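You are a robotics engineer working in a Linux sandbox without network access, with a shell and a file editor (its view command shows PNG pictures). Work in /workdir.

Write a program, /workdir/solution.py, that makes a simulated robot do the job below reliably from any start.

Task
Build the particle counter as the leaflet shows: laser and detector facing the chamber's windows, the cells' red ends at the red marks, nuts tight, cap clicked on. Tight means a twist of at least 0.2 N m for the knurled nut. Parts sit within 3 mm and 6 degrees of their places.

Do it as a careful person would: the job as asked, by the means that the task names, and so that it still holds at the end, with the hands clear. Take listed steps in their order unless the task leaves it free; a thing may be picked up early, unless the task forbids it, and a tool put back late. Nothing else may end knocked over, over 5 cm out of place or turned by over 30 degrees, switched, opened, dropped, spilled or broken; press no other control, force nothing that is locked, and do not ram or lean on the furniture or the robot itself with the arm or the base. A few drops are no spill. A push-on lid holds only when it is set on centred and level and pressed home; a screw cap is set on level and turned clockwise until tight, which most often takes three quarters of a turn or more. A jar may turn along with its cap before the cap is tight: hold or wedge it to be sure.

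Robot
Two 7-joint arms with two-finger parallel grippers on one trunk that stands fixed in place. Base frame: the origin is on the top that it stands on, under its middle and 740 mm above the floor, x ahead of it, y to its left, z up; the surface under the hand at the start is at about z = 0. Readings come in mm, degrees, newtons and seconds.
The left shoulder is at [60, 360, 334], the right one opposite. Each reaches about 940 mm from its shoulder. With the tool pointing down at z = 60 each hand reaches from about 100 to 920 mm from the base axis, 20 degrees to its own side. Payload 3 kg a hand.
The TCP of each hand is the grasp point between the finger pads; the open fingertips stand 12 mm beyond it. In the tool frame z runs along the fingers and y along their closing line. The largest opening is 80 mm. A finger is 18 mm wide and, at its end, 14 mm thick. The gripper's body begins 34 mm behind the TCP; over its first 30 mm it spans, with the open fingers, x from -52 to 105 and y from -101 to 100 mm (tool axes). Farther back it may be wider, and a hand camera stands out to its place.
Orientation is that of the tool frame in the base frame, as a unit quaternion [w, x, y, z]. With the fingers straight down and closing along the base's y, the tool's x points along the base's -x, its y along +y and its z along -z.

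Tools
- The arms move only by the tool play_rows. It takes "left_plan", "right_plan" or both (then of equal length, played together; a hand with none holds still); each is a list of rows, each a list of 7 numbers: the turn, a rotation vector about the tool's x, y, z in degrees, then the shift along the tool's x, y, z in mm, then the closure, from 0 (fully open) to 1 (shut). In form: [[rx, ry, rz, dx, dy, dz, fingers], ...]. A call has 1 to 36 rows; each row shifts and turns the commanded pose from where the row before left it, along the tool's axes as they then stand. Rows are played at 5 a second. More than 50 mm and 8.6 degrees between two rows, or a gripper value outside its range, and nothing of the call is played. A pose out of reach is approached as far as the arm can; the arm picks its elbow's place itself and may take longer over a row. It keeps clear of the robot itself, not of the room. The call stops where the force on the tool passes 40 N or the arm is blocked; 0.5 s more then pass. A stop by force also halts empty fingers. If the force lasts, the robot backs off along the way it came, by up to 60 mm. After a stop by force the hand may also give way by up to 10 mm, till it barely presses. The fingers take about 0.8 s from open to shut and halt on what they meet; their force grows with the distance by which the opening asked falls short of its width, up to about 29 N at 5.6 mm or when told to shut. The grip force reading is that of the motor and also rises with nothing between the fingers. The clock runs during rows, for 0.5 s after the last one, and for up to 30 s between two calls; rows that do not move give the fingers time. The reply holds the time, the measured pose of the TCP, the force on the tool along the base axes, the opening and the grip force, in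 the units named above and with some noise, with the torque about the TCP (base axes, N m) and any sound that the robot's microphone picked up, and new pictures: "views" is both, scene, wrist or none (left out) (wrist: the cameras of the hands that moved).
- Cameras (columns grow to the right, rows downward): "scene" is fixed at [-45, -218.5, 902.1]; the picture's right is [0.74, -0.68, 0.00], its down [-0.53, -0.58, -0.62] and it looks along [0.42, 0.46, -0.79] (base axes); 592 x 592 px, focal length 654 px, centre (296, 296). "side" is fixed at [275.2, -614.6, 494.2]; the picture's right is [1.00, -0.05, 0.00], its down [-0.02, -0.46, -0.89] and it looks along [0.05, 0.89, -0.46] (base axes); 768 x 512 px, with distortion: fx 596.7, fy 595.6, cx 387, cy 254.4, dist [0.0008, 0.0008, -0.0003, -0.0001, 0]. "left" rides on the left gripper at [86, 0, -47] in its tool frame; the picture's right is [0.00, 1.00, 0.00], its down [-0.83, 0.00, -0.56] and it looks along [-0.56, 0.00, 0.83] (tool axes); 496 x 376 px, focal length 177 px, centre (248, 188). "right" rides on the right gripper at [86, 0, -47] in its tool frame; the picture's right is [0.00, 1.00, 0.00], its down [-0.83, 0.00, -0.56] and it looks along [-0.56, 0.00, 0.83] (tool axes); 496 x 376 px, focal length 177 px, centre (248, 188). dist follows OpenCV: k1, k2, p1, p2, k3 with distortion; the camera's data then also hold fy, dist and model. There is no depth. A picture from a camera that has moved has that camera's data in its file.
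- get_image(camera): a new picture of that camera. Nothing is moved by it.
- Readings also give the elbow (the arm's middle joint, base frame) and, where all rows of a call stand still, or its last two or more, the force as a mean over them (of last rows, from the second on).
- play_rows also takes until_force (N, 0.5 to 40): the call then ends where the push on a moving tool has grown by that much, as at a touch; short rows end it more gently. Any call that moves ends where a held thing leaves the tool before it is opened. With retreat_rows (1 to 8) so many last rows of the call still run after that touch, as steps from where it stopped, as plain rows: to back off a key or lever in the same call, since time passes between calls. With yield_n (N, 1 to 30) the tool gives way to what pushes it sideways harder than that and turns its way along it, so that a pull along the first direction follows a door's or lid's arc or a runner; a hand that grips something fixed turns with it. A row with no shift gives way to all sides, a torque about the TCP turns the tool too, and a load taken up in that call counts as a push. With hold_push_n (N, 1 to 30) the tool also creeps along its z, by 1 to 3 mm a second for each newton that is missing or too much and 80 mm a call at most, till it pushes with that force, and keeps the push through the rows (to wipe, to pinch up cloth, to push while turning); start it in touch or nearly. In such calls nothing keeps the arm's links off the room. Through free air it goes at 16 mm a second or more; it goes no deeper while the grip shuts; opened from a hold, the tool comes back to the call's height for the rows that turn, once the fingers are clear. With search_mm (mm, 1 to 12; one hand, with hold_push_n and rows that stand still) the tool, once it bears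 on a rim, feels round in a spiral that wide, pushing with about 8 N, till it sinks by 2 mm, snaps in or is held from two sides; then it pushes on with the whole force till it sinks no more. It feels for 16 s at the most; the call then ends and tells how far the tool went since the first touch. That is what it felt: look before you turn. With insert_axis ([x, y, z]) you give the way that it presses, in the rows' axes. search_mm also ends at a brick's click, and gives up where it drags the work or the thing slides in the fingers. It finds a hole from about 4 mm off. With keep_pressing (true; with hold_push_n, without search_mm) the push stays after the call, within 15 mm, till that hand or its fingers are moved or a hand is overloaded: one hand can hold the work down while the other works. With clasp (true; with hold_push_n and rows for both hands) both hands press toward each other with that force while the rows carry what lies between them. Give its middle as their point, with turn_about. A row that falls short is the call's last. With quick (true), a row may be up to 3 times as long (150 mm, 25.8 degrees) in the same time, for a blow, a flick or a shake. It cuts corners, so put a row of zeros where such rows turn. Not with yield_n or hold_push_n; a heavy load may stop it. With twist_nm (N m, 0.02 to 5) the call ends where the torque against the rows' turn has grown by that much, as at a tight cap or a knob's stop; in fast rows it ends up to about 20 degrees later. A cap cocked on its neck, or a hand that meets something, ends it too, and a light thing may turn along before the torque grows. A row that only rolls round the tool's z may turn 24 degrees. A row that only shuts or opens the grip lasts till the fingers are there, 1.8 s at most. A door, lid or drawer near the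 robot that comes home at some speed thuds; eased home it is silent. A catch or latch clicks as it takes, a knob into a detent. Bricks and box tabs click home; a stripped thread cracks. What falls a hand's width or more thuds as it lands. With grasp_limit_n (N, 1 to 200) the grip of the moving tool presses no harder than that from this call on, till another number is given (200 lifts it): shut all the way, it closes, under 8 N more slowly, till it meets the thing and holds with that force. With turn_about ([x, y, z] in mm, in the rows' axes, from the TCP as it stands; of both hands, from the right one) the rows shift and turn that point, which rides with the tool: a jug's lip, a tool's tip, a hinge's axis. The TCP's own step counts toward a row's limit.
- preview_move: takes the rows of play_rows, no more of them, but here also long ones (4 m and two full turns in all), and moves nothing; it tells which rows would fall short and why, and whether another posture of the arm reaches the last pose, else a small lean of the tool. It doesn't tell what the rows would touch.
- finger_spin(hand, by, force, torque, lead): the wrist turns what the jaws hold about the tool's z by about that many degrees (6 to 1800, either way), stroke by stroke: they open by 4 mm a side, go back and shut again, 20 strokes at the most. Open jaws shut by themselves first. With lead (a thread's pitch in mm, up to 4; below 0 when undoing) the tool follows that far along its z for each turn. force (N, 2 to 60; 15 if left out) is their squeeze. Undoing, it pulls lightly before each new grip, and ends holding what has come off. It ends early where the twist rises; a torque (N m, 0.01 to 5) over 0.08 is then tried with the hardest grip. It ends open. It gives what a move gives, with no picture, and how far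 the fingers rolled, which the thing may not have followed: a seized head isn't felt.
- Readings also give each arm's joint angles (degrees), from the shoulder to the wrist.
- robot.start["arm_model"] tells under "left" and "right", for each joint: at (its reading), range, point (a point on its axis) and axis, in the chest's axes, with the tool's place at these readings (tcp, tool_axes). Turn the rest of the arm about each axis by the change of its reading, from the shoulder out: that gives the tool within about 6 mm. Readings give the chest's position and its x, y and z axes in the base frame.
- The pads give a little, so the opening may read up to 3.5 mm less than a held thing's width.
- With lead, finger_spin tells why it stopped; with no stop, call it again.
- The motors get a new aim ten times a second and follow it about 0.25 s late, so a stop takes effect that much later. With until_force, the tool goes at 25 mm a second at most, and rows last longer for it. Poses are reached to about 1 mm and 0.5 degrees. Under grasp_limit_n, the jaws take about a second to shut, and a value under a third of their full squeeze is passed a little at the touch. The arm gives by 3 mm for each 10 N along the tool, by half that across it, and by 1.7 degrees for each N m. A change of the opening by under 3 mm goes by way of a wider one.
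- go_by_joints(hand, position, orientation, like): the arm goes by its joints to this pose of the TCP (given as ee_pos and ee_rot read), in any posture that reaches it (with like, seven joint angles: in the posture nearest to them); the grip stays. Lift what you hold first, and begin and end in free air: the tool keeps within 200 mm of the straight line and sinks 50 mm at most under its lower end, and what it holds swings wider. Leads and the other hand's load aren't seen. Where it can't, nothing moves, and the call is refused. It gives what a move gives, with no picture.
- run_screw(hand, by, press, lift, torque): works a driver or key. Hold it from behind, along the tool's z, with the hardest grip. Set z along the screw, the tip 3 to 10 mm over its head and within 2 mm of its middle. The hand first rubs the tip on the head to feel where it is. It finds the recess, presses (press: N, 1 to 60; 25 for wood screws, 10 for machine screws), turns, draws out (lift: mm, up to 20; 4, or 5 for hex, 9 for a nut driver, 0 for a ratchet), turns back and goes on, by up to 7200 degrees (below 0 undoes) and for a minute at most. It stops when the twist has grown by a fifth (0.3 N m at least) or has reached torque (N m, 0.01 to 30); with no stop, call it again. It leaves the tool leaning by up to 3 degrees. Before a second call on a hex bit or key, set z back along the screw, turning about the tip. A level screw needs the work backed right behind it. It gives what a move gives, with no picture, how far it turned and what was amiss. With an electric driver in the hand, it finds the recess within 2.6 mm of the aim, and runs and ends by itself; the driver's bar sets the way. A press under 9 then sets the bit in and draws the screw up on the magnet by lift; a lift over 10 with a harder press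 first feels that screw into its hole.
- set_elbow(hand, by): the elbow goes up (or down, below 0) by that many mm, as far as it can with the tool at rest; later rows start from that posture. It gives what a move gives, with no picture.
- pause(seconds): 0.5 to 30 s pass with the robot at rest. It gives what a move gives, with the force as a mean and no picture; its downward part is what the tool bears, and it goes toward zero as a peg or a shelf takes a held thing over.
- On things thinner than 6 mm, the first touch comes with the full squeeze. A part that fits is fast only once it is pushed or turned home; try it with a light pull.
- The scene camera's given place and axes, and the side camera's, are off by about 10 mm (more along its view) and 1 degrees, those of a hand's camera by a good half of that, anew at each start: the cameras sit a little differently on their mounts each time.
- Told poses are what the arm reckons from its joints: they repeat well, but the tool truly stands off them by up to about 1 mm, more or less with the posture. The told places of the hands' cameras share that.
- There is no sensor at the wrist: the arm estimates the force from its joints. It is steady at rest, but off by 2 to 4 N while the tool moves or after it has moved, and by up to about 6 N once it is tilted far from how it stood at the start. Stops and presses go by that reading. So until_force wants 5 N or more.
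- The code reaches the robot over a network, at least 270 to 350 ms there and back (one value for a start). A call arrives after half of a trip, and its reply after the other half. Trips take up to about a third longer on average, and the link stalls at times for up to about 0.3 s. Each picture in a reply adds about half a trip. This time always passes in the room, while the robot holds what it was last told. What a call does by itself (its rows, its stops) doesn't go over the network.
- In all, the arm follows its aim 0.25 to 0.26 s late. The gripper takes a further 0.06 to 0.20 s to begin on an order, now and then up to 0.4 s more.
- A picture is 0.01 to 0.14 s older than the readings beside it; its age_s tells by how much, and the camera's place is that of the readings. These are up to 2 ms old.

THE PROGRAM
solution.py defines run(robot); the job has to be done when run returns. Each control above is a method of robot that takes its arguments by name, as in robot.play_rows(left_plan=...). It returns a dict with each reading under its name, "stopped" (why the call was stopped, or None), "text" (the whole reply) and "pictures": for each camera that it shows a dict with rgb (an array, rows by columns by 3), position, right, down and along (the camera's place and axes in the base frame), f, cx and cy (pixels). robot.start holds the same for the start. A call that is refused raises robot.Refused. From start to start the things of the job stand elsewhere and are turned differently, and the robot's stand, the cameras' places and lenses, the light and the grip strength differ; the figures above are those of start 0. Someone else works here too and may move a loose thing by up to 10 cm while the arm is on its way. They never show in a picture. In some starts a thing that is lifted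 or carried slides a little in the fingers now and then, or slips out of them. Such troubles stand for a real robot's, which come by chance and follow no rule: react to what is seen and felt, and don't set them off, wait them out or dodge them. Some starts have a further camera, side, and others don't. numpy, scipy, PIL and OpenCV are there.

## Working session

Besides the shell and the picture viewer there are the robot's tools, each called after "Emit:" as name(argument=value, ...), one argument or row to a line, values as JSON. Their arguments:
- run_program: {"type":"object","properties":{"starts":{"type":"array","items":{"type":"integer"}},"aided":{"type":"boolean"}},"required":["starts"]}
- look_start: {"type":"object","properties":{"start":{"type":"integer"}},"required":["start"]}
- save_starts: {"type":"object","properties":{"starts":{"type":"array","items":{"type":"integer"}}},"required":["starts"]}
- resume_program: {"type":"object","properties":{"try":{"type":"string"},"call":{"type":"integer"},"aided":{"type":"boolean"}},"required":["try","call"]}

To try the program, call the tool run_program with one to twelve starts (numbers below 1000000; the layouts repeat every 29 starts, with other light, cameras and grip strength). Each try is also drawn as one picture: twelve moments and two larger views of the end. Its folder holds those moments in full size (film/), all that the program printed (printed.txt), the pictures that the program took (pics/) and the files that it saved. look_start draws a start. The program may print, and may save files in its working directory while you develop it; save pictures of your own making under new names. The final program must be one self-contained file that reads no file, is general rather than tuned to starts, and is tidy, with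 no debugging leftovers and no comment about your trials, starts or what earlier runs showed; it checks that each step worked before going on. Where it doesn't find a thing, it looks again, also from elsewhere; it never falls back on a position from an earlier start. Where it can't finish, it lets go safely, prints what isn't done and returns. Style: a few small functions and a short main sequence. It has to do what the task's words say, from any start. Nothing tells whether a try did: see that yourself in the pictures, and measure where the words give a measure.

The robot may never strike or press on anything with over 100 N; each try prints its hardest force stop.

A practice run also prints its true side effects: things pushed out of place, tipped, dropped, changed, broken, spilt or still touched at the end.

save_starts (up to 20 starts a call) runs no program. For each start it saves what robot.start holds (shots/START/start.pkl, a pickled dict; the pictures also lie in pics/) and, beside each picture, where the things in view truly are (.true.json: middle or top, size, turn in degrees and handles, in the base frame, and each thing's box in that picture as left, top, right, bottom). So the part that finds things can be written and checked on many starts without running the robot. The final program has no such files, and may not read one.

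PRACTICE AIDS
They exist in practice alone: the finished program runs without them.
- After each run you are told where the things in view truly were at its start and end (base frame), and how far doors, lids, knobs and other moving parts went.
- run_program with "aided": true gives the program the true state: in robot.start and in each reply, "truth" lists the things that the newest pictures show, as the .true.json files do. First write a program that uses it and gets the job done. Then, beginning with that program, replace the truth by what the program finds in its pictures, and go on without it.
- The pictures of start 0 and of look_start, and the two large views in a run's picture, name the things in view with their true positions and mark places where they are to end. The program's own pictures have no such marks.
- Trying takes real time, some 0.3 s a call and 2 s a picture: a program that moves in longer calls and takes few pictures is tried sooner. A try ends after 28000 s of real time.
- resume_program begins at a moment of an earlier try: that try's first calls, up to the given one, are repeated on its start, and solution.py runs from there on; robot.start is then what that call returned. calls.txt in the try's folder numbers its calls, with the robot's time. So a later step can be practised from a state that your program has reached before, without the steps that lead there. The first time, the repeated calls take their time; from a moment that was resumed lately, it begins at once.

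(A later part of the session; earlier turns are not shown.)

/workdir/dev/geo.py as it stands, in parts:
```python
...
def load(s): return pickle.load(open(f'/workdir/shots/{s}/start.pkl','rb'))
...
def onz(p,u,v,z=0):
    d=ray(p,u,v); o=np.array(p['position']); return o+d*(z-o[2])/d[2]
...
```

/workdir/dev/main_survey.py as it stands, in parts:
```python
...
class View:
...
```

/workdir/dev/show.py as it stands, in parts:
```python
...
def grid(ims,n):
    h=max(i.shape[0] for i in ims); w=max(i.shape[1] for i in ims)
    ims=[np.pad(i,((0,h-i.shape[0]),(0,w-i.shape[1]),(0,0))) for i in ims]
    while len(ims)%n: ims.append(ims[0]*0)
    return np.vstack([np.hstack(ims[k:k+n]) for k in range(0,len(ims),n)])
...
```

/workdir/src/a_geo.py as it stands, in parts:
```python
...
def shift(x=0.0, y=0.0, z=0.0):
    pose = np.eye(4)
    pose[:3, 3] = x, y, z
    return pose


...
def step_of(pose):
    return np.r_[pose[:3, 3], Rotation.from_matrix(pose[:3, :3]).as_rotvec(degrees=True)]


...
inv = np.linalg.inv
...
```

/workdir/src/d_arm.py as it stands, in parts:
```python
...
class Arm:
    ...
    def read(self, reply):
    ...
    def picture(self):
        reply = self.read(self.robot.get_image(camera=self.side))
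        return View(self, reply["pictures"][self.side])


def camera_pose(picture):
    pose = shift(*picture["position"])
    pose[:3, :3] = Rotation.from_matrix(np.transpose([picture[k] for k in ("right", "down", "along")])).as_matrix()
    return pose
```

View /workdir/start0/pics/000_scene.png

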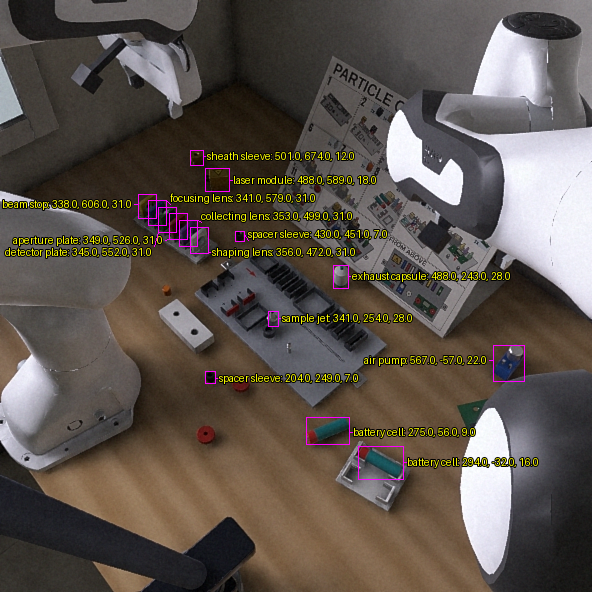

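```bash
cd /workdir && python - <<'E'
s=open('src/d_arm.py').read()
s=s.replace('''        reply = self.read(self.robot.get_image(camera=self.side))
        return View(self, reply["pictures"][self.side])''','''        return View(self, self.robot.get_image(camera=self.side)["pictures"][self.side])''')
open('src/d_arm.py','w').write(s)
E
cat src/a_geo.py src/d_arm.py dev/main_survey.py > solution.py; cat dev/cv.py; cat dev/show.py; cat dev/geo.py; ls runs
```

```text
import sys; sys.path.insert(0,'/workdir/dev')
from ba import *; from geo import *; from show import grid
np.set_printoptions(suppress=True,linewidth=160,precision=2)
def views(st):
    S=pickle.load(open(f'/workdir/dev/S{st}.pkl','rb')); C=pickle.load(open(f'/workdir/dev/S{st}_cal.pkl','rb')); V={}
    for n,s in S.items():
        x=C[s['h']]; R,p=camRT(s['pic']); R2=R@Rot.from_rotvec(x[:3],degrees=True).as_matrix()
        V[n]=dict(s['pic'],position=p+R@x[3:6],right=R2[:,0],down=R2[:,1],along=R2[:,2],s=s)
    return V
def plane(p,o,a,b,ra,rb,sc,step=10,gain=1.0):
    """picture on the plane o + s*a + t*b; s to the right, t up"""
    s=np.arange(ra[0],ra[1],1/sc)+.5/sc; t=np.arange(rb[1],rb[0],-1/sc)-.5/sc
    Sg,Tg=np.meshgrid(s,t); P=np.array(o,float)+Sg[...,None]*np.array(a)+Tg[...,None]*np.array(b)
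    uv=proj(p,P)-.5
    im=cv2.remap(np.ascontiguousarray(p['rgb']),uv[...,0].astype('f4'),uv[...,1].astype('f4'),cv2.INTER_CUBIC)
    im=np.clip(im*gain,0,255).astype('u1')
    for x in range(int(np.ceil(ra[0]/step))*step,int(ra[1]),step):
        for y in range(int(np.ceil(rb[0]/step))*step,int(rb[1]),step):
            cv2.circle(im,(int((x-ra[0])*sc),int((rb[1]-y)*sc)),1,(0,255,255),-1)
        if x%(2*step)==0: cv2.putText(im,str(x),(int((x-ra[0])*sc)-8,12),0,.4,(255,255,0),1)
    for y in range(int(np.ceil(rb[0]/step))*step,int(rb[1]),step):
        if y%(2*step)==0: cv2.putText(im,str(y),(2,int((rb[1]-y)*sc)+4),0,.4,(255,255,0),1)
    return im
def out(ims,n,name='s'): cv2.imwrite(f'/workdir/v/{name}.png',grid(ims,n)[...,::-1])
import sys,pickle,cv2,numpy as np
def grid(ims,n):
    h=max(i.shape[0] for i in ims); w=max(i.shape[1] for i in ims)
    ims=[np.pad(i,((0,h-i.shape[0]),(0,w-i.shape[1]),(0,0))) for i in ims]
    while len(ims)%n: ims.append(ims[0]*0)
    return np.vstack([np.hstack(ims[k:k+n]) for k in range(0,len(ims),n)])
if __name__=='__main__':
    S=pickle.load(open(sys.argv[1],'rb')); f=float(sys.argv[2]); n=int(sys.argv[3]); ims=[]
    for a in sys.argv[4:]:
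        name,*c=a.split(':'); im=S[name]['pic']['rgb'][::-1,::-1]
        if c:
            x,y,w,h=map(int,c[0].split(',')); im=im[y-h//2:y+h//2,x-w//2:x+w//2]
        im=cv2.resize(np.ascontiguousarray(im),None,fx=f,fy=f,interpolation=cv2.INTER_CUBIC); cv2.putText(im,name,(3,14),0,.5,(255,255,0),1); ims.append(im)
    cv2.imwrite('/workdir/v/s.png',grid(ims,n)[...,::-1])
import pickle,cv2,numpy as np,sys,json
def load(s): return pickle.load(open(f'/workdir/shots/{s}/start.pkl','rb'))
def ray(p,u,v):
    d=np.array(p['along'])+np.array(p['right'])*(u-p['cx'])/p['f']+np.array(p['down'])*(v-p['cy'])/p['f']
    return d/np.linalg.norm(d)
def onz(p,u,v,z=0):
    d=ray(p,u,v); o=np.array(p['position']); return o+d*(z-o[2])/d[2]
def tri(obs):
    A=np.zeros((3,3));b=np.zeros(3)
    for p,u,v in obs:
        d=ray(p,u,v); M=np.eye(3)-np.outer(d,d); A+=M; b+=M@np.array(p['position'])
    return np.linalg.solve(A,b)
def proj(p,P):
    P=np.asarray(P,float)-np.array(p['position']); d=P@np.array(p['along'])
    return np.stack([p['cx']+p['f']*(P@np.array(p['right']))/d,p['cy']+p['f']*(P@np.array(p['down']))/d],-1)
003_start0
004_start19
005_start13
006_start4
007_start20
007_start24
007_start28
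007_start3
007_start8
007_start9
```

Emit:
run_program(
  starts=[3],
  aided=true,
)

```text
start 3: the program ran to its end; ended at 64 s after 30 calls; force stops 0; side effects: none; picture: runs/008_start3/film.png
truly, at the start (base frame, mm): focusing lens middle [362.0, 697.0, 31.0], turned -85.0 degrees; aperture plate middle [366.0, 643.0, 31.0], turned -85.0 degrees; shaping lens middle [370.0, 589.0, 31.0], turned -85.0 degrees; beam stop middle [359.0, 724.0, 31.0], turned -85.0 degrees; collecting lens middle [368.0, 616.0, 31.0], turned -85.0 degrees; detector plate middle [364.0, 670.0, 31.0], turned -85.0 degrees; laser module middle [242.0, 545.0, 18.0], turned 123.0 degrees; scattering chamber middle [226.0, 670.0, 23.0], turned 12.0 degrees; sheath sleeve middle [467.0, 704.0, 12.0], turned 81.0 degrees; sample jet middle [301.0, 162.0, 20.0], turned -88.0 degrees; exhaust capsule middle [95.0, 545.0, 28.0], turned 131.0 degrees; air pump middle [341.0, 112.0, 22.0], turned 44.0 degrees; battery cell middle [113.0, 20.0, 9.0], turned 109.0 degrees; battery cell middle [320.0, 30.0, 9.0], turned 89.0 degrees; spacer sleeve middle [163.0, 56.0, 7.0], turned 150.0 degrees; spacer sleeve middle [262.0, 359.0, 7.0], turned -141.0 degrees
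truly, at the end (base frame, mm): focusing lens middle [362.0, 697.0, 31.0], turned -85.0 degrees; aperture plate middle [366.0, 643.0, 31.0], turned -85.0 degrees; shaping lens middle [370.0, 589.0, 31.0], turned -85.0 degrees; beam stop middle [359.0, 724.0, 31.0], turned -85.0 degrees; collecting lens middle [368.0, 616.0, 31.0], turned -85.0 degrees; detector plate middle [364.0, 670.0, 31.0], turned -85.0 degrees; laser module middle [242.0, 545.0, 18.0], turned 123.0 degrees; scattering chamber middle [226.0, 670.0, 23.0], turned 12.0 degrees; sheath sleeve middle [467.0, 704.0, 12.0], turned 81.0 degrees; sample jet middle [301.0, 162.0, 20.0], turned -88.0 degrees; exhaust capsule middle [95.0, 545.0, 28.0], turned 131.0 degrees; air pump middle [341.0, 112.0, 22.0], turned 44.0 degrees; battery cell middle [113.0, 20.0, 9.0], turned 109.0 degrees; battery cell middle [320.0, 30.0, 9.0], turned 89.0 degrees; spacer sleeve middle [163.0, 56.0, 7.0], turned 150.0 degrees; spacer sleeve middle [262.0, 359.0, 7.0], turned -141.0 degrees
36.19403529167175
```

Emit:
run_program(
  starts=[9,20,24,28,8],
  aided=true,
)

```text
start 9: the program ran to its end; ended at 63 s after 30 calls; force stops 0; side effects: none; picture: runs/009_start9/film.png
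truly, at the start (base frame, mm): focusing lens middle [338.0, 403.0, 31.0], turned -91.0 degrees; aperture plate middle [336.0, 349.0, 31.0], turned -91.0 degrees; shaping lens middle [335.0, 295.0, 31.0], turned -91.0 degrees; beam stop middle [338.0, 430.0, 31.0], turned -91.0 degrees; collecting lens middle [336.0, 322.0, 31.0], turned -91.0 degrees; detector plate middle [337.0, 376.0, 31.0], turned -91.0 degrees; laser module middle [121.0, 163.0, 18.0], turned 77.0 degrees; scattering chamber middle [228.0, 331.0, 23.0], turned -116.0 degrees; sheath sleeve middle [474.0, 95.0, 12.0], turned -27.0 degrees; sample jet middle [255.0, 269.0, 20.0], turned -166.0 degrees; exhaust capsule middle [199.0, -57.0, 28.0], turned -146.0 degrees; air pump middle [551.0, -196.0, 22.0], turned 37.0 degrees; battery cell middle [146.0, -242.0, 9.0], turned 109.0 degrees; battery cell middle [252.0, -129.0, 9.0], turned -131.0 degrees; spacer sleeve middle [150.0, 50.0, 7.0], turned -29.0 degrees; spacer sleeve middle [109.0, 55.0, 7.0], turned -40.0 degrees
truly, at the end (base frame, mm): focusing lens middle [338.0, 403.0, 31.0], turned -91.0 degrees; aperture plate middle [336.0, 349.0, 31.0], turned -91.0 degrees; shaping lens middle [335.0, 295.0, 31.0], turned -91.0 degrees; beam stop middle [338.0, 430.0, 31.0], turned -91.0 degrees; collecting lens middle [336.0, 322.0, 31.0], turned -91.0 degrees; detector plate middle [337.0, 376.0, 31.0], turned -91.0 degrees; laser module middle [121.0, 163.0, 18.0], turned 77.0 degrees; scattering chamber middle [228.0, 331.0, 23.0], turned -116.0 degrees; sheath sleeve middle [474.0, 95.0, 12.0], turned -27.0 degrees; sample jet middle [255.0, 269.0, 20.0], turned -166.0 degrees; exhaust capsule middle [199.0, -57.0, 28.0],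 turned -146.0 degrees; air pump middle [551.0, -196.0, 22.0], turned 37.0 degrees; battery cell middle [146.0, -242.0, 9.0], turned 109.0 degrees; battery cell middle [252.0, -129.0, 9.0], turned -131.0 degrees; spacer sleeve middle [150.0, 50.0, 7.0], turned -29.0 degrees; spacer sleeve middle [109.0, 55.0, 7.0], turned -40.0 degrees
35.85214972496033

start 20: the program ran to its end; ended at 63 s after 30 calls; force stops 0; side effects: none; picture: runs/009_start20/film.png
truly, at the start (base frame, mm): focusing lens middle [352.0, 280.0, 31.0], turned -89.0 degrees; aperture plate middle [353.0, 226.0, 31.0], turned -89.0 degrees; shaping lens middle [353.0, 172.0, 31.0], turned -89.0 degrees; beam stop middle [352.0, 307.0, 31.0], turned -89.0 degrees; collecting lens middle [353.0, 199.0, 31.0], turned -89.0 degrees; detector plate middle [352.0, 253.0, 31.0], turned -89.0 degrees; laser module middle [104.0, 97.0, 18.0], turned -89.0 degrees; scattering chamber middle [159.0, 198.0, 23.0], turned -76.0 degrees; sheath sleeve middle [493.0, -178.0, 12.0], turned 137.0 degrees; sample jet middle [288.0, 251.0, 20.0], turned -1.0 degrees; exhaust capsule middle [325.0, -151.0, 36.0], turned -128.0 degrees; air pump middle [435.0, -273.0, 22.0], turned -18.0 degrees; battery cell middle [340.0, -359.0, 9.0], turned 73.0 degrees; battery cell middle [344.0, -463.0, 9.0], turned -29.0 degrees; spacer sleeve middle [168.0, 26.0, 7.0], turned 8.0 degrees; spacer sleeve middle [250.0, 264.0, 7.0], turned -61.0 degrees
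truly, at the end (base frame, mm): focusing lens middle [352.0, 280.0, 31.0], turned -89.0 degrees; aperture plate middle [353.0, 226.0, 31.0], turned -89.0 degrees; shaping lens middle [353.0, 172.0, 31.0], turned -89.0 degrees; beam stop middle [352.0, 307.0, 31.0], turned -89.0 degrees; collecting lens middle [353.0, 199.0, 31.0], turned -89.0 degrees; detector plate middle [352.0, 253.0, 31.0], turned -89.0 degrees; laser module middle [104.0, 97.0, 18.0], turned -89.0 degrees; scattering chamber middle [159.0, 198.0, 23.0], turned -76.0 degrees; sheath sleeve middle [493.0, -178.0, 12.0], turned 137.0 degrees; sample jet middle [288.0, 251.0, 20.0], turned -1.0 degrees; exhaust capsule middle [325.0, -151.0, 36.0], turned -128.0 degrees; air pump middle [435.0, -273.0, 22.0], turned -18.0 degrees; battery cell middle [340.0, -359.0, 9.0], turned 73.0 degrees; battery cell middle [344.0, -463.0, 9.0], turned -29.0 degrees; spacer sleeve middle [168.0, 26.0, 7.0], turned 8.0 degrees; spacer sleeve middle [250.0, 264.0, 7.0], turned -61.0 degrees
36.70825123786926

start 24: the program ran to its end; ended at 62 s after 30 calls; force stops 0; side effects: none; picture: runs/009_start24/film.png
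truly, at the start (base frame, mm): focusing lens middle [379.0, 263.0, 31.0], turned -95.0 degrees; aperture plate middle [375.0, 209.0, 31.0], turned -95.0 degrees; shaping lens middle [370.0, 156.0, 31.0], turned -95.0 degrees; beam stop middle [381.0, 290.0, 31.0], turned -95.0 degrees; collecting lens middle [373.0, 182.0, 31.0], turned -95.0 degrees; detector plate middle [377.0, 236.0, 31.0], turned -95.0 degrees; laser module middle [407.0, 427.0, 18.0], turned -112.0 degrees; scattering chamber middle [183.0, 183.0, 23.0], turned -29.0 degrees; sheath sleeve middle [530.0, 207.0, 12.0], turned 1.0 degrees; sample jet middle [451.0, 190.0, 20.0], turned -17.0 degrees; exhaust capsule middle [243.0, 175.0, 28.0], turned -102.0 degrees; air pump middle [487.0, -116.0, 22.0], turned 64.0 degrees; battery cell middle [325.0, -326.0, 13.0], turned 18.0 degrees; battery cell middle [401.0, -406.0, 9.0], turned 70.0 degrees; spacer sleeve middle [485.0, -199.0, 7.0], turned -87.0 degrees; spacer sleeve middle [357.0, -393.0, 7.0], turned 160.0 degrees
truly, at the end (base frame, mm): focusing lens middle [379.0, 263.0, 31.0], turned -95.0 degrees; aperture plate middle [375.0, 209.0, 31.0], turned -95.0 degrees; shaping lens middle [370.0, 156.0, 31.0], turned -95.0 degrees; beam stop middle [381.0, 290.0, 31.0], turned -95.0 degrees; collecting lens middle [373.0, 182.0, 31.0], turned -95.0 degrees; detector plate middle [377.0, 236.0, 31.0], turned -95.0 degrees; laser module middle [407.0, 427.0, 18.0], turned -112.0 degrees; scattering chamber middle [183.0, 183.0, 23.0], turned -29.0 degrees; sheath sleeve middle [530.0, 207.0, 12.0], turned 1.0 degrees; sample jet middle [451.0, 190.0, 20.0], turned -17.0 degrees; exhaust capsule middle [243.0, 175.0, 28.0],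 turned -102.0 degrees; air pump middle [487.0, -116.0, 22.0], turned 64.0 degrees; battery cell middle [325.0, -326.0, 13.0], turned 18.0 degrees; battery cell middle [401.0, -406.0, 9.0], turned 70.0 degrees; spacer sleeve middle [485.0, -199.0, 7.0], turned -87.0 degrees; spacer sleeve middle [357.0, -393.0, 7.0], turned 160.0 degrees
38.3476619720459

start 28: the program ran to its end; ended at 64 s after 30 calls; force stops 0; side effects: none; picture: runs/009_start28/film.png
truly, at the start (base frame, mm): focusing lens middle [371.0, 289.0, 31.0], turned -93.0 degrees; aperture plate middle [369.0, 235.0, 31.0], turned -93.0 degrees; shaping lens middle [366.0, 181.0, 31.0], turned -93.0 degrees; beam stop middle [373.0, 316.0, 31.0], turned -93.0 degrees; collecting lens middle [367.0, 208.0, 31.0], turned -93.0 degrees; detector plate middle [370.0, 262.0, 31.0], turned -93.0 degrees; laser module middle [107.0, -51.0, 18.0], turned -146.0 degrees; scattering chamber middle [288.0, 315.0, 23.0], turned 19.0 degrees; sheath sleeve middle [272.0, 141.0, 12.0], turned 131.0 degrees; sample jet middle [251.0, -55.0, 20.0], turned -65.0 degrees; exhaust capsule middle [436.0, -76.0, 35.0], turned 147.0 degrees; air pump middle [296.0, -444.0, 22.0], turned 92.0 degrees; battery cell middle [343.0, -379.0, 9.0], turned 126.0 degrees; battery cell middle [312.0, -242.0, 9.0], turned -40.0 degrees; spacer sleeve middle [208.0, -132.0, 7.0], turned 39.0 degrees; spacer sleeve middle [401.0, -239.0, 7.0], turned 176.0 degrees
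truly, at the end (base frame, mm): focusing lens middle [371.0, 289.0, 31.0], turned -93.0 degrees; aperture plate middle [369.0, 235.0, 31.0], turned -93.0 degrees; shaping lens middle [366.0, 181.0, 31.0], turned -93.0 degrees; beam stop middle [373.0, 316.0, 31.0], turned -93.0 degrees; collecting lens middle [367.0, 208.0, 31.0], turned -93.0 degrees; detector plate middle [370.0, 262.0, 31.0], turned -93.0 degrees; laser module middle [107.0, -51.0, 18.0], turned -146.0 degrees; scattering chamber middle [288.0, 315.0, 23.0], turned 19.0 degrees; sheath sleeve middle [272.0, 141.0, 12.0], turned 131.0 degrees; sample jet middle [251.0, -55.0, 20.0], turned -65.0 degrees; exhaust capsule middle [436.0, -76.0, 35.0], turned 147.0 degrees; air pump middle [296.0, -444.0, 22.0], turned 92.0 degrees; battery cell middle [343.0, -379.0, 9.0], turned 126.0 degrees; battery cell middle [312.0, -242.0, 9.0], turned -40.0 degrees; spacer sleeve middle [208.0, -132.0, 7.0], turned 39.0 degrees; spacer sleeve middle [401.0, -239.0, 7.0], turned 176.0 degrees
40.07053089141846

start 8: the program ran to its end; ended at 63 s after 30 calls; force stops 0; side effects: none; picture: runs/009_start8/film.png
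truly, at the start (base frame, mm): focusing lens middle [345.0, 428.0, 31.0], turned -79.0 degrees; aperture plate middle [356.0, 375.0, 31.0], turned -79.0 degrees; shaping lens middle [366.0, 322.0, 31.0], turned -79.0 degrees; beam stop middle [340.0, 454.0, 31.0], turned -79.0 degrees; collecting lens middle [361.0, 348.0, 31.0], turned -79.0 degrees; detector plate middle [350.0, 401.0, 31.0], turned -79.0 degrees; laser module middle [551.0, 289.0, 18.0], turned -16.0 degrees; scattering chamber middle [197.0, 283.0, 23.0], turned 51.0 degrees; sheath sleeve middle [490.0, 244.0, 12.0], turned -54.0 degrees; sample jet middle [431.0, 233.0, 20.0], turned -43.0 degrees; exhaust capsule middle [241.0, 399.0, 12.0], turned 105.0 degrees; air pump middle [65.0, -60.0, 22.0], turned 3.0 degrees; battery cell middle [116.0, -225.0, 9.0], turned -145.0 degrees; battery cell middle [282.0, -318.0, 9.0], turned -136.0 degrees; spacer sleeve middle [128.0, 232.0, 7.0], turned 155.0 degrees; spacer sleeve middle [379.0, 263.0, 7.0], turned -66.0 degrees
truly, at the end (base frame, mm): focusing lens middle [345.0, 428.0, 31.0], turned -79.0 degrees; aperture plate middle [356.0, 375.0, 31.0], turned -79.0 degrees; shaping lens middle [366.0, 322.0, 31.0], turned -79.0 degrees; beam stop middle [340.0, 454.0, 31.0], turned -79.0 degrees; collecting lens middle [361.0, 348.0, 31.0], turned -79.0 degrees; detector plate middle [350.0, 401.0, 31.0], turned -79.0 degrees; laser module middle [551.0, 289.0, 18.0], turned -16.0 degrees; scattering chamber middle [197.0, 283.0, 23.0], turned 51.0 degrees; sheath sleeve middle [490.0, 244.0, 12.0], turned -54.0 degrees; sample jet middle [431.0, 233.0, 20.0], turned -43.0 degrees; exhaust capsule middle [241.0, 399.0, 12.0], turned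 105.0 degrees; air pump middle [65.0, -60.0, 22.0], turned 3.0 degrees; battery cell middle [116.0, -225.0, 9.0], turned -145.0 degrees; battery cell middle [282.0, -318.0, 9.0], turned -136.0 degrees; spacer sleeve middle [128.0, 232.0, 7.0], turned 155.0 degrees; spacer sleeve middle [379.0, 263.0, 7.0], turned -66.0 degrees
38.64816498756409
```

```bash
cd /workdir; ls runs; ls -la runs/008_start3 | head -20; cat runs/008_start3/calls.txt | cut -c1-150 | head -40
```

```text
003_start0
004_start19
005_start13
006_start4
007_start20
007_start24
007_start28
007_start3
007_start8
007_start9
008_start3
009_start20
009_start24
009_start28
009_start8
009_start9
total 12196
drwxr-xr-x  4 agent agent     4096 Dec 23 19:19 .
drwxr-xr-x 18 agent agent     4096 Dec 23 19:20 ..
-rw-r--r--  1 agent agent 11199350 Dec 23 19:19 D.pkl
-rw-r--r--  1 agent agent      634 Jan  1  1970 calls.txt
drwxr-xr-x  2 agent agent     4096 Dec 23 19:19 film
-rw-r--r--  1 agent agent  1248988 Jan  1  1970 film.png
drwxr-xr-x  2 agent agent     4096 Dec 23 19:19 pics
-rw-r--r--  1 agent agent       18 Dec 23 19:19 printed.txt
-rw-r--r--  1 agent agent    10883 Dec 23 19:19 solution.py
1 2.4 s go_by_joints
2 4.9 s go_by_joints
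3 5.2 s get_image
4 7.4 s go_by_joints
5 7.8 s get_image
6 10.8 s go_by_joints
7 11.2 s get_image
8 14.2 s go_by_joints
9 14.6 s get_image
10 21.1 s go_by_joints
11 21.5 s get_image
12 25.7 s go_by_joints
13 26.1 s get_image
14 30.6 s go_by_joints
15 30.9 s get_image
16 36.5 s go_by_joints
17 38.9 s go_by_joints
18 39.2 s get_image
19 42.0 s go_by_joints
20 42.3 s get_image
21 45.3 s go_by_joints
22 45.7 s get_image
23 48.8 s go_by_joints
24 49.1 s get_image
25 54.9 s go_by_joints
26 55.2 s get_image
27 58.3 s go_by_joints
28 58.7 s get_image
29 63.2 s go_by_joints
30 63.6 s get_image
```

```bash
cd /workdir && for s in 3 9 20 24 28 8; do cp runs/00*_start$s/D.pkl dev/D$s.pkl; done; cat > dev/mos.py <<'E'
import sys,pickle,cv2,numpy as np
sys.path.insert(0,'/workdir/dev')
from show import grid
D=pickle.load(open(sys.argv[1],'rb'))['D']; ims=[]
idx=list(map(int,sys.argv[4:]))
for i in idx:
    d=D[i]; im=cv2.resize(np.ascontiguousarray(d['pic']['rgb']),None,fx=float(sys.argv[2]),fy=float(sys.argv[2]),interpolation=cv2.INTER_CUBIC); cv2.putText(im,f"{i} {d['side']} {d['name']}",(3,14),0,.5,(255,255,0),1); ims.append(im)
cv2.imwrite('/workdir/v/s.png',grid(ims,int(sys.argv[3]))[...,::-1])
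E
python dev/mos.py dev/D9.pkl 1 3 0 1 2 3 4 5 6 7 12
```

```text
(no output)
```

View /workdir/v/s.png

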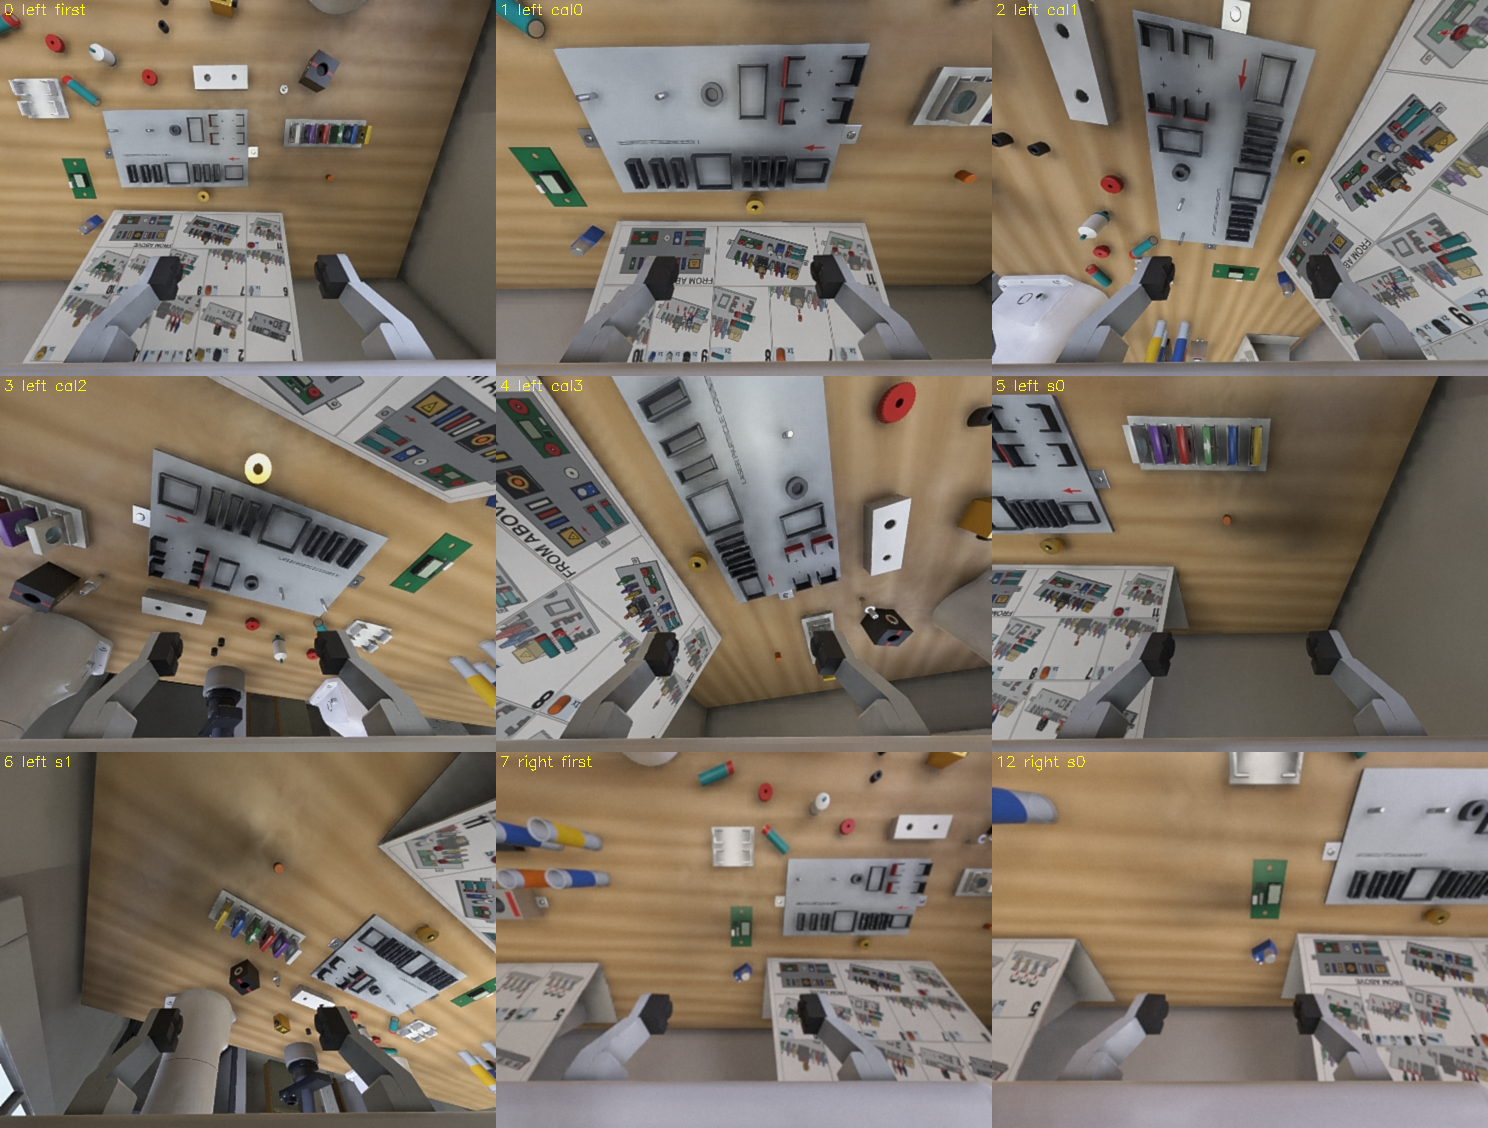

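```bash
cd /workdir && python - <<'E'
import pickle
S=pickle.load(open('dev/S19.pkl','rb'))
for n,s in S.items(): print(n,s['h'],[round(v) for v in s['pic']['position']],[round(v,2) for v in s['pic']['along']],end=' | ')
print(s.keys())
st=pickle.load(open('dev/D9.pkl','rb'))['start']
print(st.keys()); print(st['truth'][0]); print(st['truth'][7])
E
python dev/show.py dev/S19.pkl 1.5 2 top0 top2 bot0 bot2
```

```text
b0 left [370, 50, 228] [np.float64(0.24), np.float64(0.0), np.float64(-0.97)] | b1 left [359, 97, 221] [np.float64(0.28), np.float64(-0.49), np.float64(-0.82)] | b2 left [412, 97, 221] [np.float64(-0.28), np.float64(-0.49), np.float64(-0.83)] | b3 left [359, 4, 222] [np.float64(0.28), np.float64(0.48), np.float64(-0.83)] | b4 left [312, 50, 300] [np.float64(0.57), np.float64(-0.0), np.float64(-0.82)] | top0 left [431, 150, 159] [np.float64(0.41), np.float64(0.0), np.float64(-0.91)] | top1 left [431, 80, 159] [np.float64(0.41), np.float64(0.0), np.float64(-0.91)] | top2 left [431, 10, 159] [np.float64(0.41), np.float64(0.0), np.float64(-0.91)] | top3 left [430, -49, 159] [np.float64(0.41), np.float64(0.0), np.float64(-0.91)] | bot0 left [336, -50, 149] [np.float64(0.56), np.float64(-0.0), np.float64(-0.83)] | bot1 left [337, 10, 149] [np.float64(0.56), np.float64(-0.0), np.float64(-0.83)] | bot2 left [337, 80, 148] [np.float64(0.56), np.float64(0.0), np.float64(-0.83)] | bot3 left [336, 150, 149] [np.float64(0.56), np.float64(0.0), np.float64(-0.83)] | side0 left [300, 120, 132] [np.float64(0.86), np.float64(0.0), np.float64(-0.51)] | side1 left [300, 10, 133] [np.float64(0.86), np.float64(0.0), np.float64(-0.51)] | jet left [468, 186, 128] [np.float64(0.3), np.float64(-0.81), np.float64(-0.51)] | jet2 left [487, 136, 149] [np.float64(0.19), np.float64(-0.53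), np.float64(-0.82)] | cap left [417, 200, 122] [np.float64(0.81), np.float64(-0.0), np.float64(-0.59)] | sleeve left [169, 58, 112] [np.float64(0.86), np.float64(-0.0), np.float64(-0.51)] | sleeve2 left [227, 58, 137] [np.float64(0.56), np.float64(-0.0), np.float64(-0.83)] | chamber left [179, 189, 151] [np.float64(0.04), np.float64(-0.77), np.float64(-0.64)] | chamber2 left [188, 120, 158] [np.float64(0.22), np.float64(-0.32), np.float64(-0.92)] | rack left [131, 173, 199] [np.float64(0.4), np.float64(0.6), np.float64(-0.69)] | rack2 left [178, 223, 196] [np.float64(0.05), np.float64(-0.27), np.float64(-0.96)] | rack3 left [211, 278, 198] [np.float64(-0.49), np.float64(-0.66), np.float64(-0.57)] | laser left [213, 278, 207] [np.float64(-0.49), np.float64(-0.66), np.float64(-0.57)] | laser2 left [190, 216, 221] [np.float64(-0.01), np.float64(-0.24), np.float64(-0.97)] | rb0 right [368, 50, 226] [np.float64(0.25), np.float64(-0.0), np.float64(-0.97)] | rb1 right [358, 4, 220] [np.float64(0.28), np.float64(0.49), np.float64(-0.83)] | rb2 right [410, 4, 221] [np.float64(-0.28), np.float64(0.49), np.float64(-0.83)] | rb3 right [358, 97, 220] [np.float64(0.28), np.float64(-0.49), np.float64(-0.83)] | capsule right [416, -121, 142] [np.float64(0.43), np.float64(0.74), np.float64(-0.51)] | board right [446, -284, 135] [np.float64(0.53), np.float64(-0.19), np.float64(-0.83)] | board2 right [385, -309, 108] [np.float64(0.81), np.float64(0.29), np.float64(-0.51)] | spacer right [261, -180, 149] [np.float64(0.86), np.float64(0.03), np.float64(-0.5)] | pump right [244, -191, 163] [np.float64(0.85), np.float64(0.18), np.float64(-0.5)] | pump2 right [311, -176, 187] [np.float64(0.37), np.float64(-0.39), np.float64(-0.84)] | nut right [273, -160, 149] [np.float64(0.65), np.float64(0.58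), np.float64(-0.49)] | cell right [222, -184, 172] [np.float64(0.43), np.float64(0.4), np.float64(-0.81)] | tray right [196, -211, 219] [np.float64(0.68), np.float64(0.02), np.float64(-0.73)] | g0 right [233, -192, 310] [np.float64(0.52), np.float64(-0.0), np.float64(-0.85)] | g0.25 right [233, -192, 310] [np.float64(0.52), np.float64(-0.0), np.float64(-0.85)] | g0.5 right [233, -192, 310] [np.float64(0.52), np.float64(-0.0), np.float64(-0.85)] | g0.75 right [233, -192, 310] [np.float64(0.52), np.float64(-0.0), np.float64(-0.85)] | g1 right [233, -192, 310] [np.float64(0.52), np.float64(-0.0), np.float64(-0.85)] | dict_keys(['pic', 'pos', 'rot', 'w', 'h', 'q'])
dict_keys(['stopped', 'text', 't', 'left_ee_pos', 'left_ee_rot', 'left_wrist_force', 'left_torque', 'left_grip_width', 'left_grip_force', 'left_joint angles', 'left_elbow', 'right_ee_pos', 'right_ee_rot', 'right_wrist_force', 'right_torque', 'right_grip_width', 'right_grip_force', 'right_joint angles', 'right_elbow', 'chest position', 'chest axes', 'truth', 'pictures', 'arm_model'])
{'name': 'focusing lens', 'centre': [338.0, 403.0, 31.0], 'size': [8.0, 34.0, 42.0], 'yaw': -91.0, 'tilt': 0, 'foot_top_z': [10.0, 52.0]}
{'name': 'scattering chamber', 'centre': [228.0, 331.0, 23.0], 'size': [44.0, 44.0, 46.0], 'yaw': -116.0, 'tilt': 0, 'foot_top_z': [0.0, 46.0]}
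```

View /workdir/v/s.png

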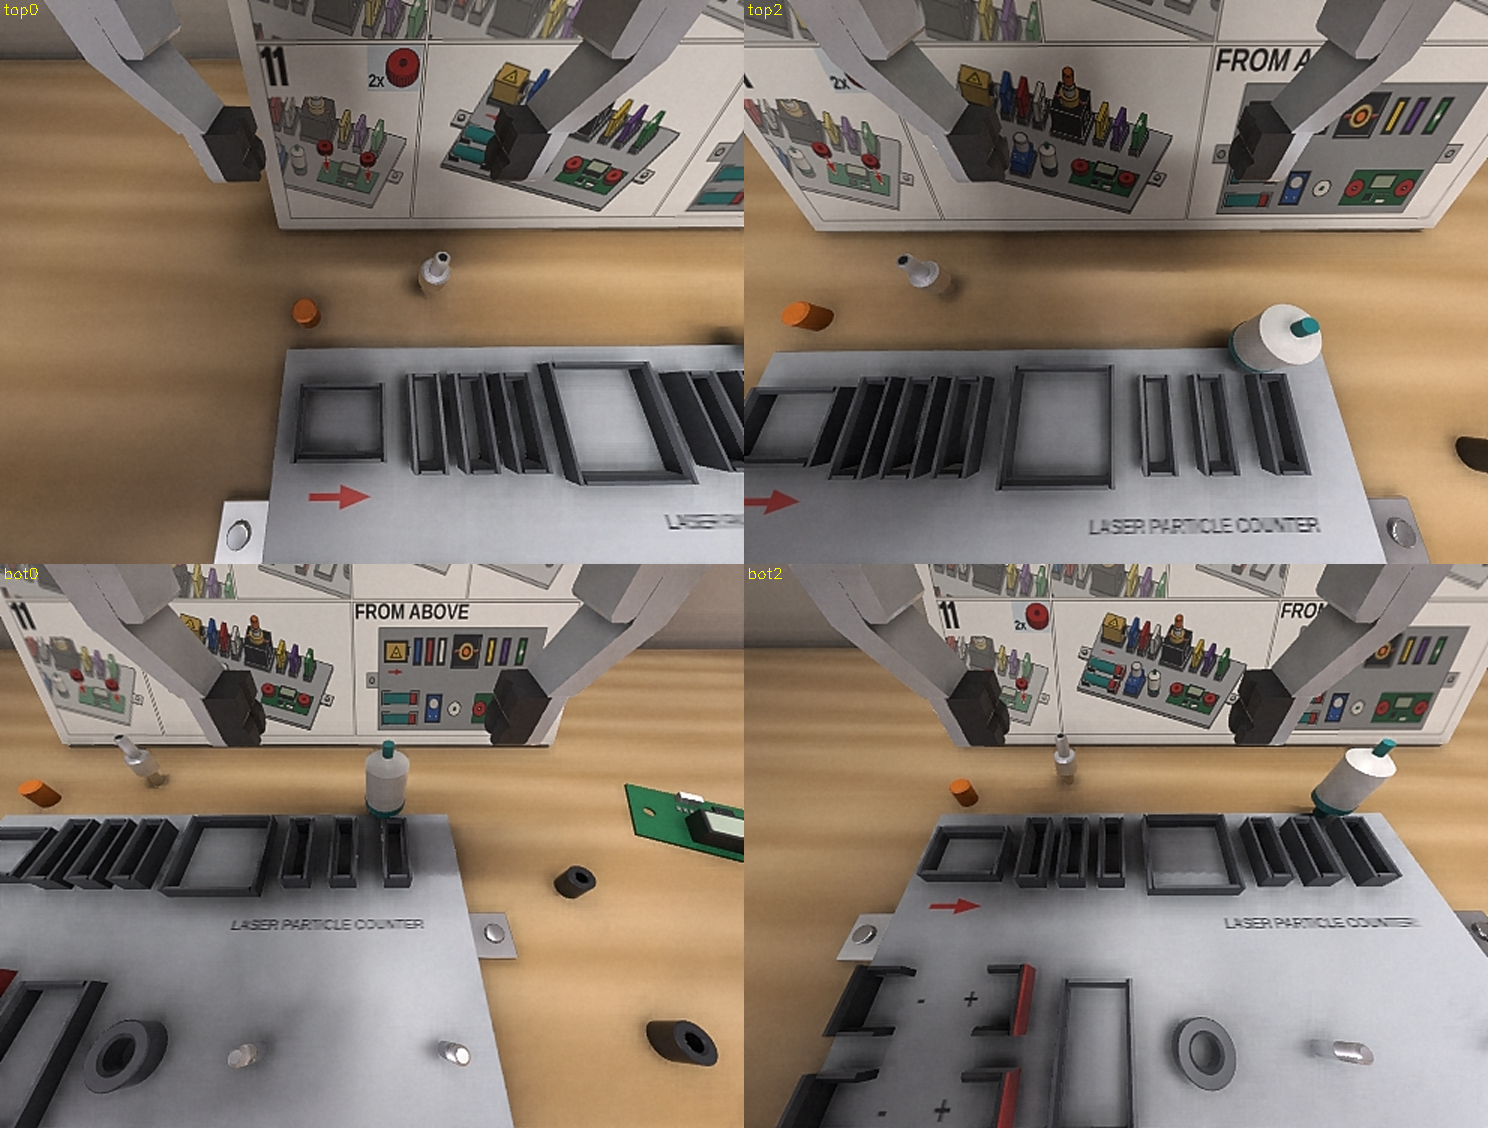

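```bash
cd /workdir && cat > dev/chk.py <<'E'
import pickle,numpy as np,sys
np.set_printoptions(suppress=True,precision=2,linewidth=150)
exec(open('src/a_geo.py').read()); exec(open('src/d_arm.py').read())
for s in (3,9,20,24,28,8):
    D=pickle.load(open(f'dev/D{s}.pkl','rb'))['D']
    for side in('left','right'):
        V=[d for d in D if d['side']==side]
        A=np.vstack([np.c_[camera_pose(d['pic'])[:3,:3],np.eye(3)] for d in V]); b=np.concatenate([d['pose'][:3,3]-d['pic']['position'] for d in V])
        x=np.linalg.lstsq(A,b,rcond=None)[0]; r=A@x-b
        M=[step_of(inv(d['pose'])@camera_pose(d['pic'])) for d in V]
        p=V[0]['pic']
        print(s,side,len(V),'bias',x[3:],'res',np.abs(r).max().round(2),'mount',np.mean(M,0),'sd',np.std(M,0)[3:],'f',p['f'],p['rgb'].shape,p['cx'],p['cy'],[k for k in p if k not in('rgb','position','right','down','along','f','cx','cy')])
import glob
for f in sorted(glob.glob('shots/*/start.pkl'),key=lambda s:int(s.split('/')[1])):
    st=pickle.load(open(f,'rb')); o=[]
    for side in('left','right'):
        w,x,y,z=st[side+'_ee_rot']; T=shift(*st[side+'_ee_pos']); T[:3,:3]=Rotation.from_quat([x,y,z,w]).as_matrix()
        M=inv(T)@camera_pose(st['pictures'][side]); o.append((M[:3,3].round().astype(int).tolist(),round(float(np.degrees(np.arctan2(-M[0,2],M[2,2])))),round(st['pictures'][side]['f'])))
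    print(f.split('/')[1],o,end='; ')
E
python dev/chk.py
```

```text
3 left 7 bias [ 0.66 -0.63 -0.25] res 0.38 mount [ 86.08   0.08 -47.01 -26.79 -26.82  87.05] sd [0.07 0.08 0.04] f 176.6 (376, 496, 3) 248.0 188.0 ['age_s']
3 right 7 bias [-0.02  0.51 -0.13] res 0.5 mount [ 85.81  -0.16 -46.08 -26.91 -26.82  87.03] sd [0.2  0.08 0.08] f 176.6 (376, 496, 3) 248.0 188.0 ['age_s']
9 left 7 bias [-0.88 -0.51  0.26] res 0.6 mount [ 85.58   0.12 -47.32 -26.78 -26.75  87.05] sd [0.11 0.11 0.08] f 176.6 (376, 496, 3) 248.0 188.0 ['age_s']
9 right 7 bias [ 0.59 -0.23  1.32] res 0.77 mount [ 79.58   0.15 -37.19 -26.85 -26.81  87.1 ] sd [0.07 0.07 0.04] f 176.6 (376, 496, 3) 248.0 188.0 ['age_s']
20 left 7 bias [-0.89 -0.64  0.65] res 0.49 mount [ 88.85   0.3  -44.82 -26.79 -26.75  87.01] sd [0.04 0.07 0.07] f 176.6 (376, 496, 3) 248.0 188.0 ['age_s']
20 right 7 bias [ 0.79 -0.01  0.38] res 0.27 mount [ 85.94   0.05 -45.88 -26.81 -26.79  87.02] sd [0.08 0.07 0.04] f 176.6 (376, 496, 3) 248.0 188.0 ['age_s']
24 left 7 bias [0.77 0.28 0.36] res 0.41 mount [ 85.97  -0.25 -47.17 -26.77 -26.73  87.01] sd [0.13 0.16 0.08] f 176.6 (376, 496, 3) 248.0 188.0 ['age_s']
24 right 7 bias [-0.69  0.45  1.6 ] res 0.3 mount [ 85.6   -0.16 -46.05 -26.82 -26.8   87.08] sd [0.09 0.05 0.06] f 176.6 (376, 496, 3) 248.0 188.0 ['age_s']
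28 left 7 bias [ 0.48 -0.65  1.32] res 0.48 mount [ 85.89   0.1  -47.04 -26.8  -26.88  87.03] sd [0.1  0.06 0.05] f 176.6 (376, 496, 3) 248.0 188.0 ['age_s']
28 right 7 bias [0.06 0.67 1.75] res 0.28 mount [ 85.81  -0.18 -46.14 -26.76 -26.81  87.1 ] sd [0.11 0.08 0.05] f 176.6 (376, 496, 3) 248.0 188.0 ['age_s']
8 left 7 bias [-0.84  0.14 -1.37] res 0.23 mount [ 85.6   -0.   -47.21 -26.76 -26.81  86.98] sd [0.1  0.06 0.05] f 176.6 (376, 496, 3) 248.0 188.0 ['age_s']
8 right 7 bias [ 0.43 -0.52  0.73] res 0.24 mount [ 85.7    0.17 -46.28 -26.79 -26.77  87.01] sd [0.08 0.04 0.06] f 176.6 (376, 496, 3) 248.0 188.0 ['age_s']
0 [([85, 0, -47], 34, 177), ([86, 1, -46], 34, 177)]; 1 [([85, 0, -47], 34, 177), ([86, 1, -46], 34, 177)]; 2 [([86, 1, -47], 34, 177), ([86, 0, -46], 34, 177)]; 3 [([87, 0, -47], 34, 177), ([86, -1, -46], 34, 177)]; 4 [([87, -1, -47], 34, 177), ([85, 0, -46], 34, 177)]; 5 [([85, -1, -47], 34, 177), ([86, 1, -46], 34, 177)]; 6 [([85, 1, -47], 34, 177), ([87, 0, -46], 34, 177)]; 7 [([87, 0, -47], 34, 177), ([85, 0, -46], 34, 177)]; 8 [([85, 0, -47], 34, 177), ([86, 0, -46], 34, 177)]; 9 [([85, 0, -47], 34, 177), ([80, 0, -37], 34, 177)]; 10 [([85, 0, -47], 34, 177), ([87, 0, -46], 34, 177)]; 11 [([87, 1, -47], 34, 177), ([86, -1, -45], 34, 177)]; 12 [([86, 1, -47], 34, 177), ([87, 0, -46], 34, 177)]; 13 [([86, -1, -47], 34, 177), ([85, 0, -46], 34, 177)]; 14 [([86, 1, -47], 34, 177), ([86, -1, -46], 34, 177)]; 15 [([86, -1, -47], 34, 177), ([85, 0, -46], 34, 177)]; 16 [([87, -1, -47], 34, 177), ([85, 0, -46], 34, 177)]; 17 [([86, -1, -47], 34, 177), ([86, 0, -46], 34, 177)]; 18 [([87, 0, -47], 34, 177), ([85, 0, -46], 34, 177)]; 19 [([85, 0, -47], 34, 177), ([86, 1, -46], 34, 177)]; 20 [([88, 1, -45], 34, 177), ([87, 0, -46], 34, 177)]; 21 [([86, 1, -47],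 34, 177), ([87, -1, -46], 34, 177)]; 22 [([87, -1, -47], 34, 177), ([85, 0, -46], 34, 177)]; 23 [([85, -1, -47], 34, 177), ([86, 1, -46], 34, 177)]; 24 [([87, 0, -47], 34, 177), ([85, 0, -46], 34, 177)]; 25 [([87, 0, -47], 34, 177), ([85, 0, -46], 34, 177)]; 26 [([85, 1, -47], 34, 177), ([86, 0, -46], 34, 177)]; 27 [([86, 1, -47], 34, 177), ([86, -1, -46], 34, 177)]; 28 [([86, 0, -47], 34, 177), ([86, 0, -46], 34, 177)]; 29 [([87, 1, -47], 34, 177), ([86, -1, -46], 34, 177)]; 30 [([87, 1, -47], 34, 177), ([86, -1, -46], 34, 177)]; 31 [([85, 0, -47], 34, 177), ([86, 1, -46], 34, 177)]; 
```

```bash
cd /workdir && python - <<'E'
import sys; sys.path.insert(0,'dev')
from geo import *
D=pickle.load(open('dev/D9.pkl','rb'))['D']; p=D[0]['pic']
for n,u,v,z in [('nut',54,43,10),('nut',150,77,10),('cap',329,178,8),('board',79,178,3),('tray',38,98,10),('stand',220,77,22),('leaf',113,211,0),('leaf',282,213,0),('plate',103,110,8),('plate',248,186,8)]: print(n,onz(p,u,v,z).round())
E
python dev/mos.py dev/D24.pkl 1 2 0 7 12 13
```

```text
nut [ 188. -151.   10.]
nut [241.  13.  10.]
cap [441. 386.   8.]
board [ 443. -192.    3.]
tray [ 277. -214.   10.]
stand [243. 148.  22.]
leaf [ 530. -136.    0.]
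leaf [534. 286.   0.]
plate [299. -93.   8.]
plate [460. 201.   8.]
```

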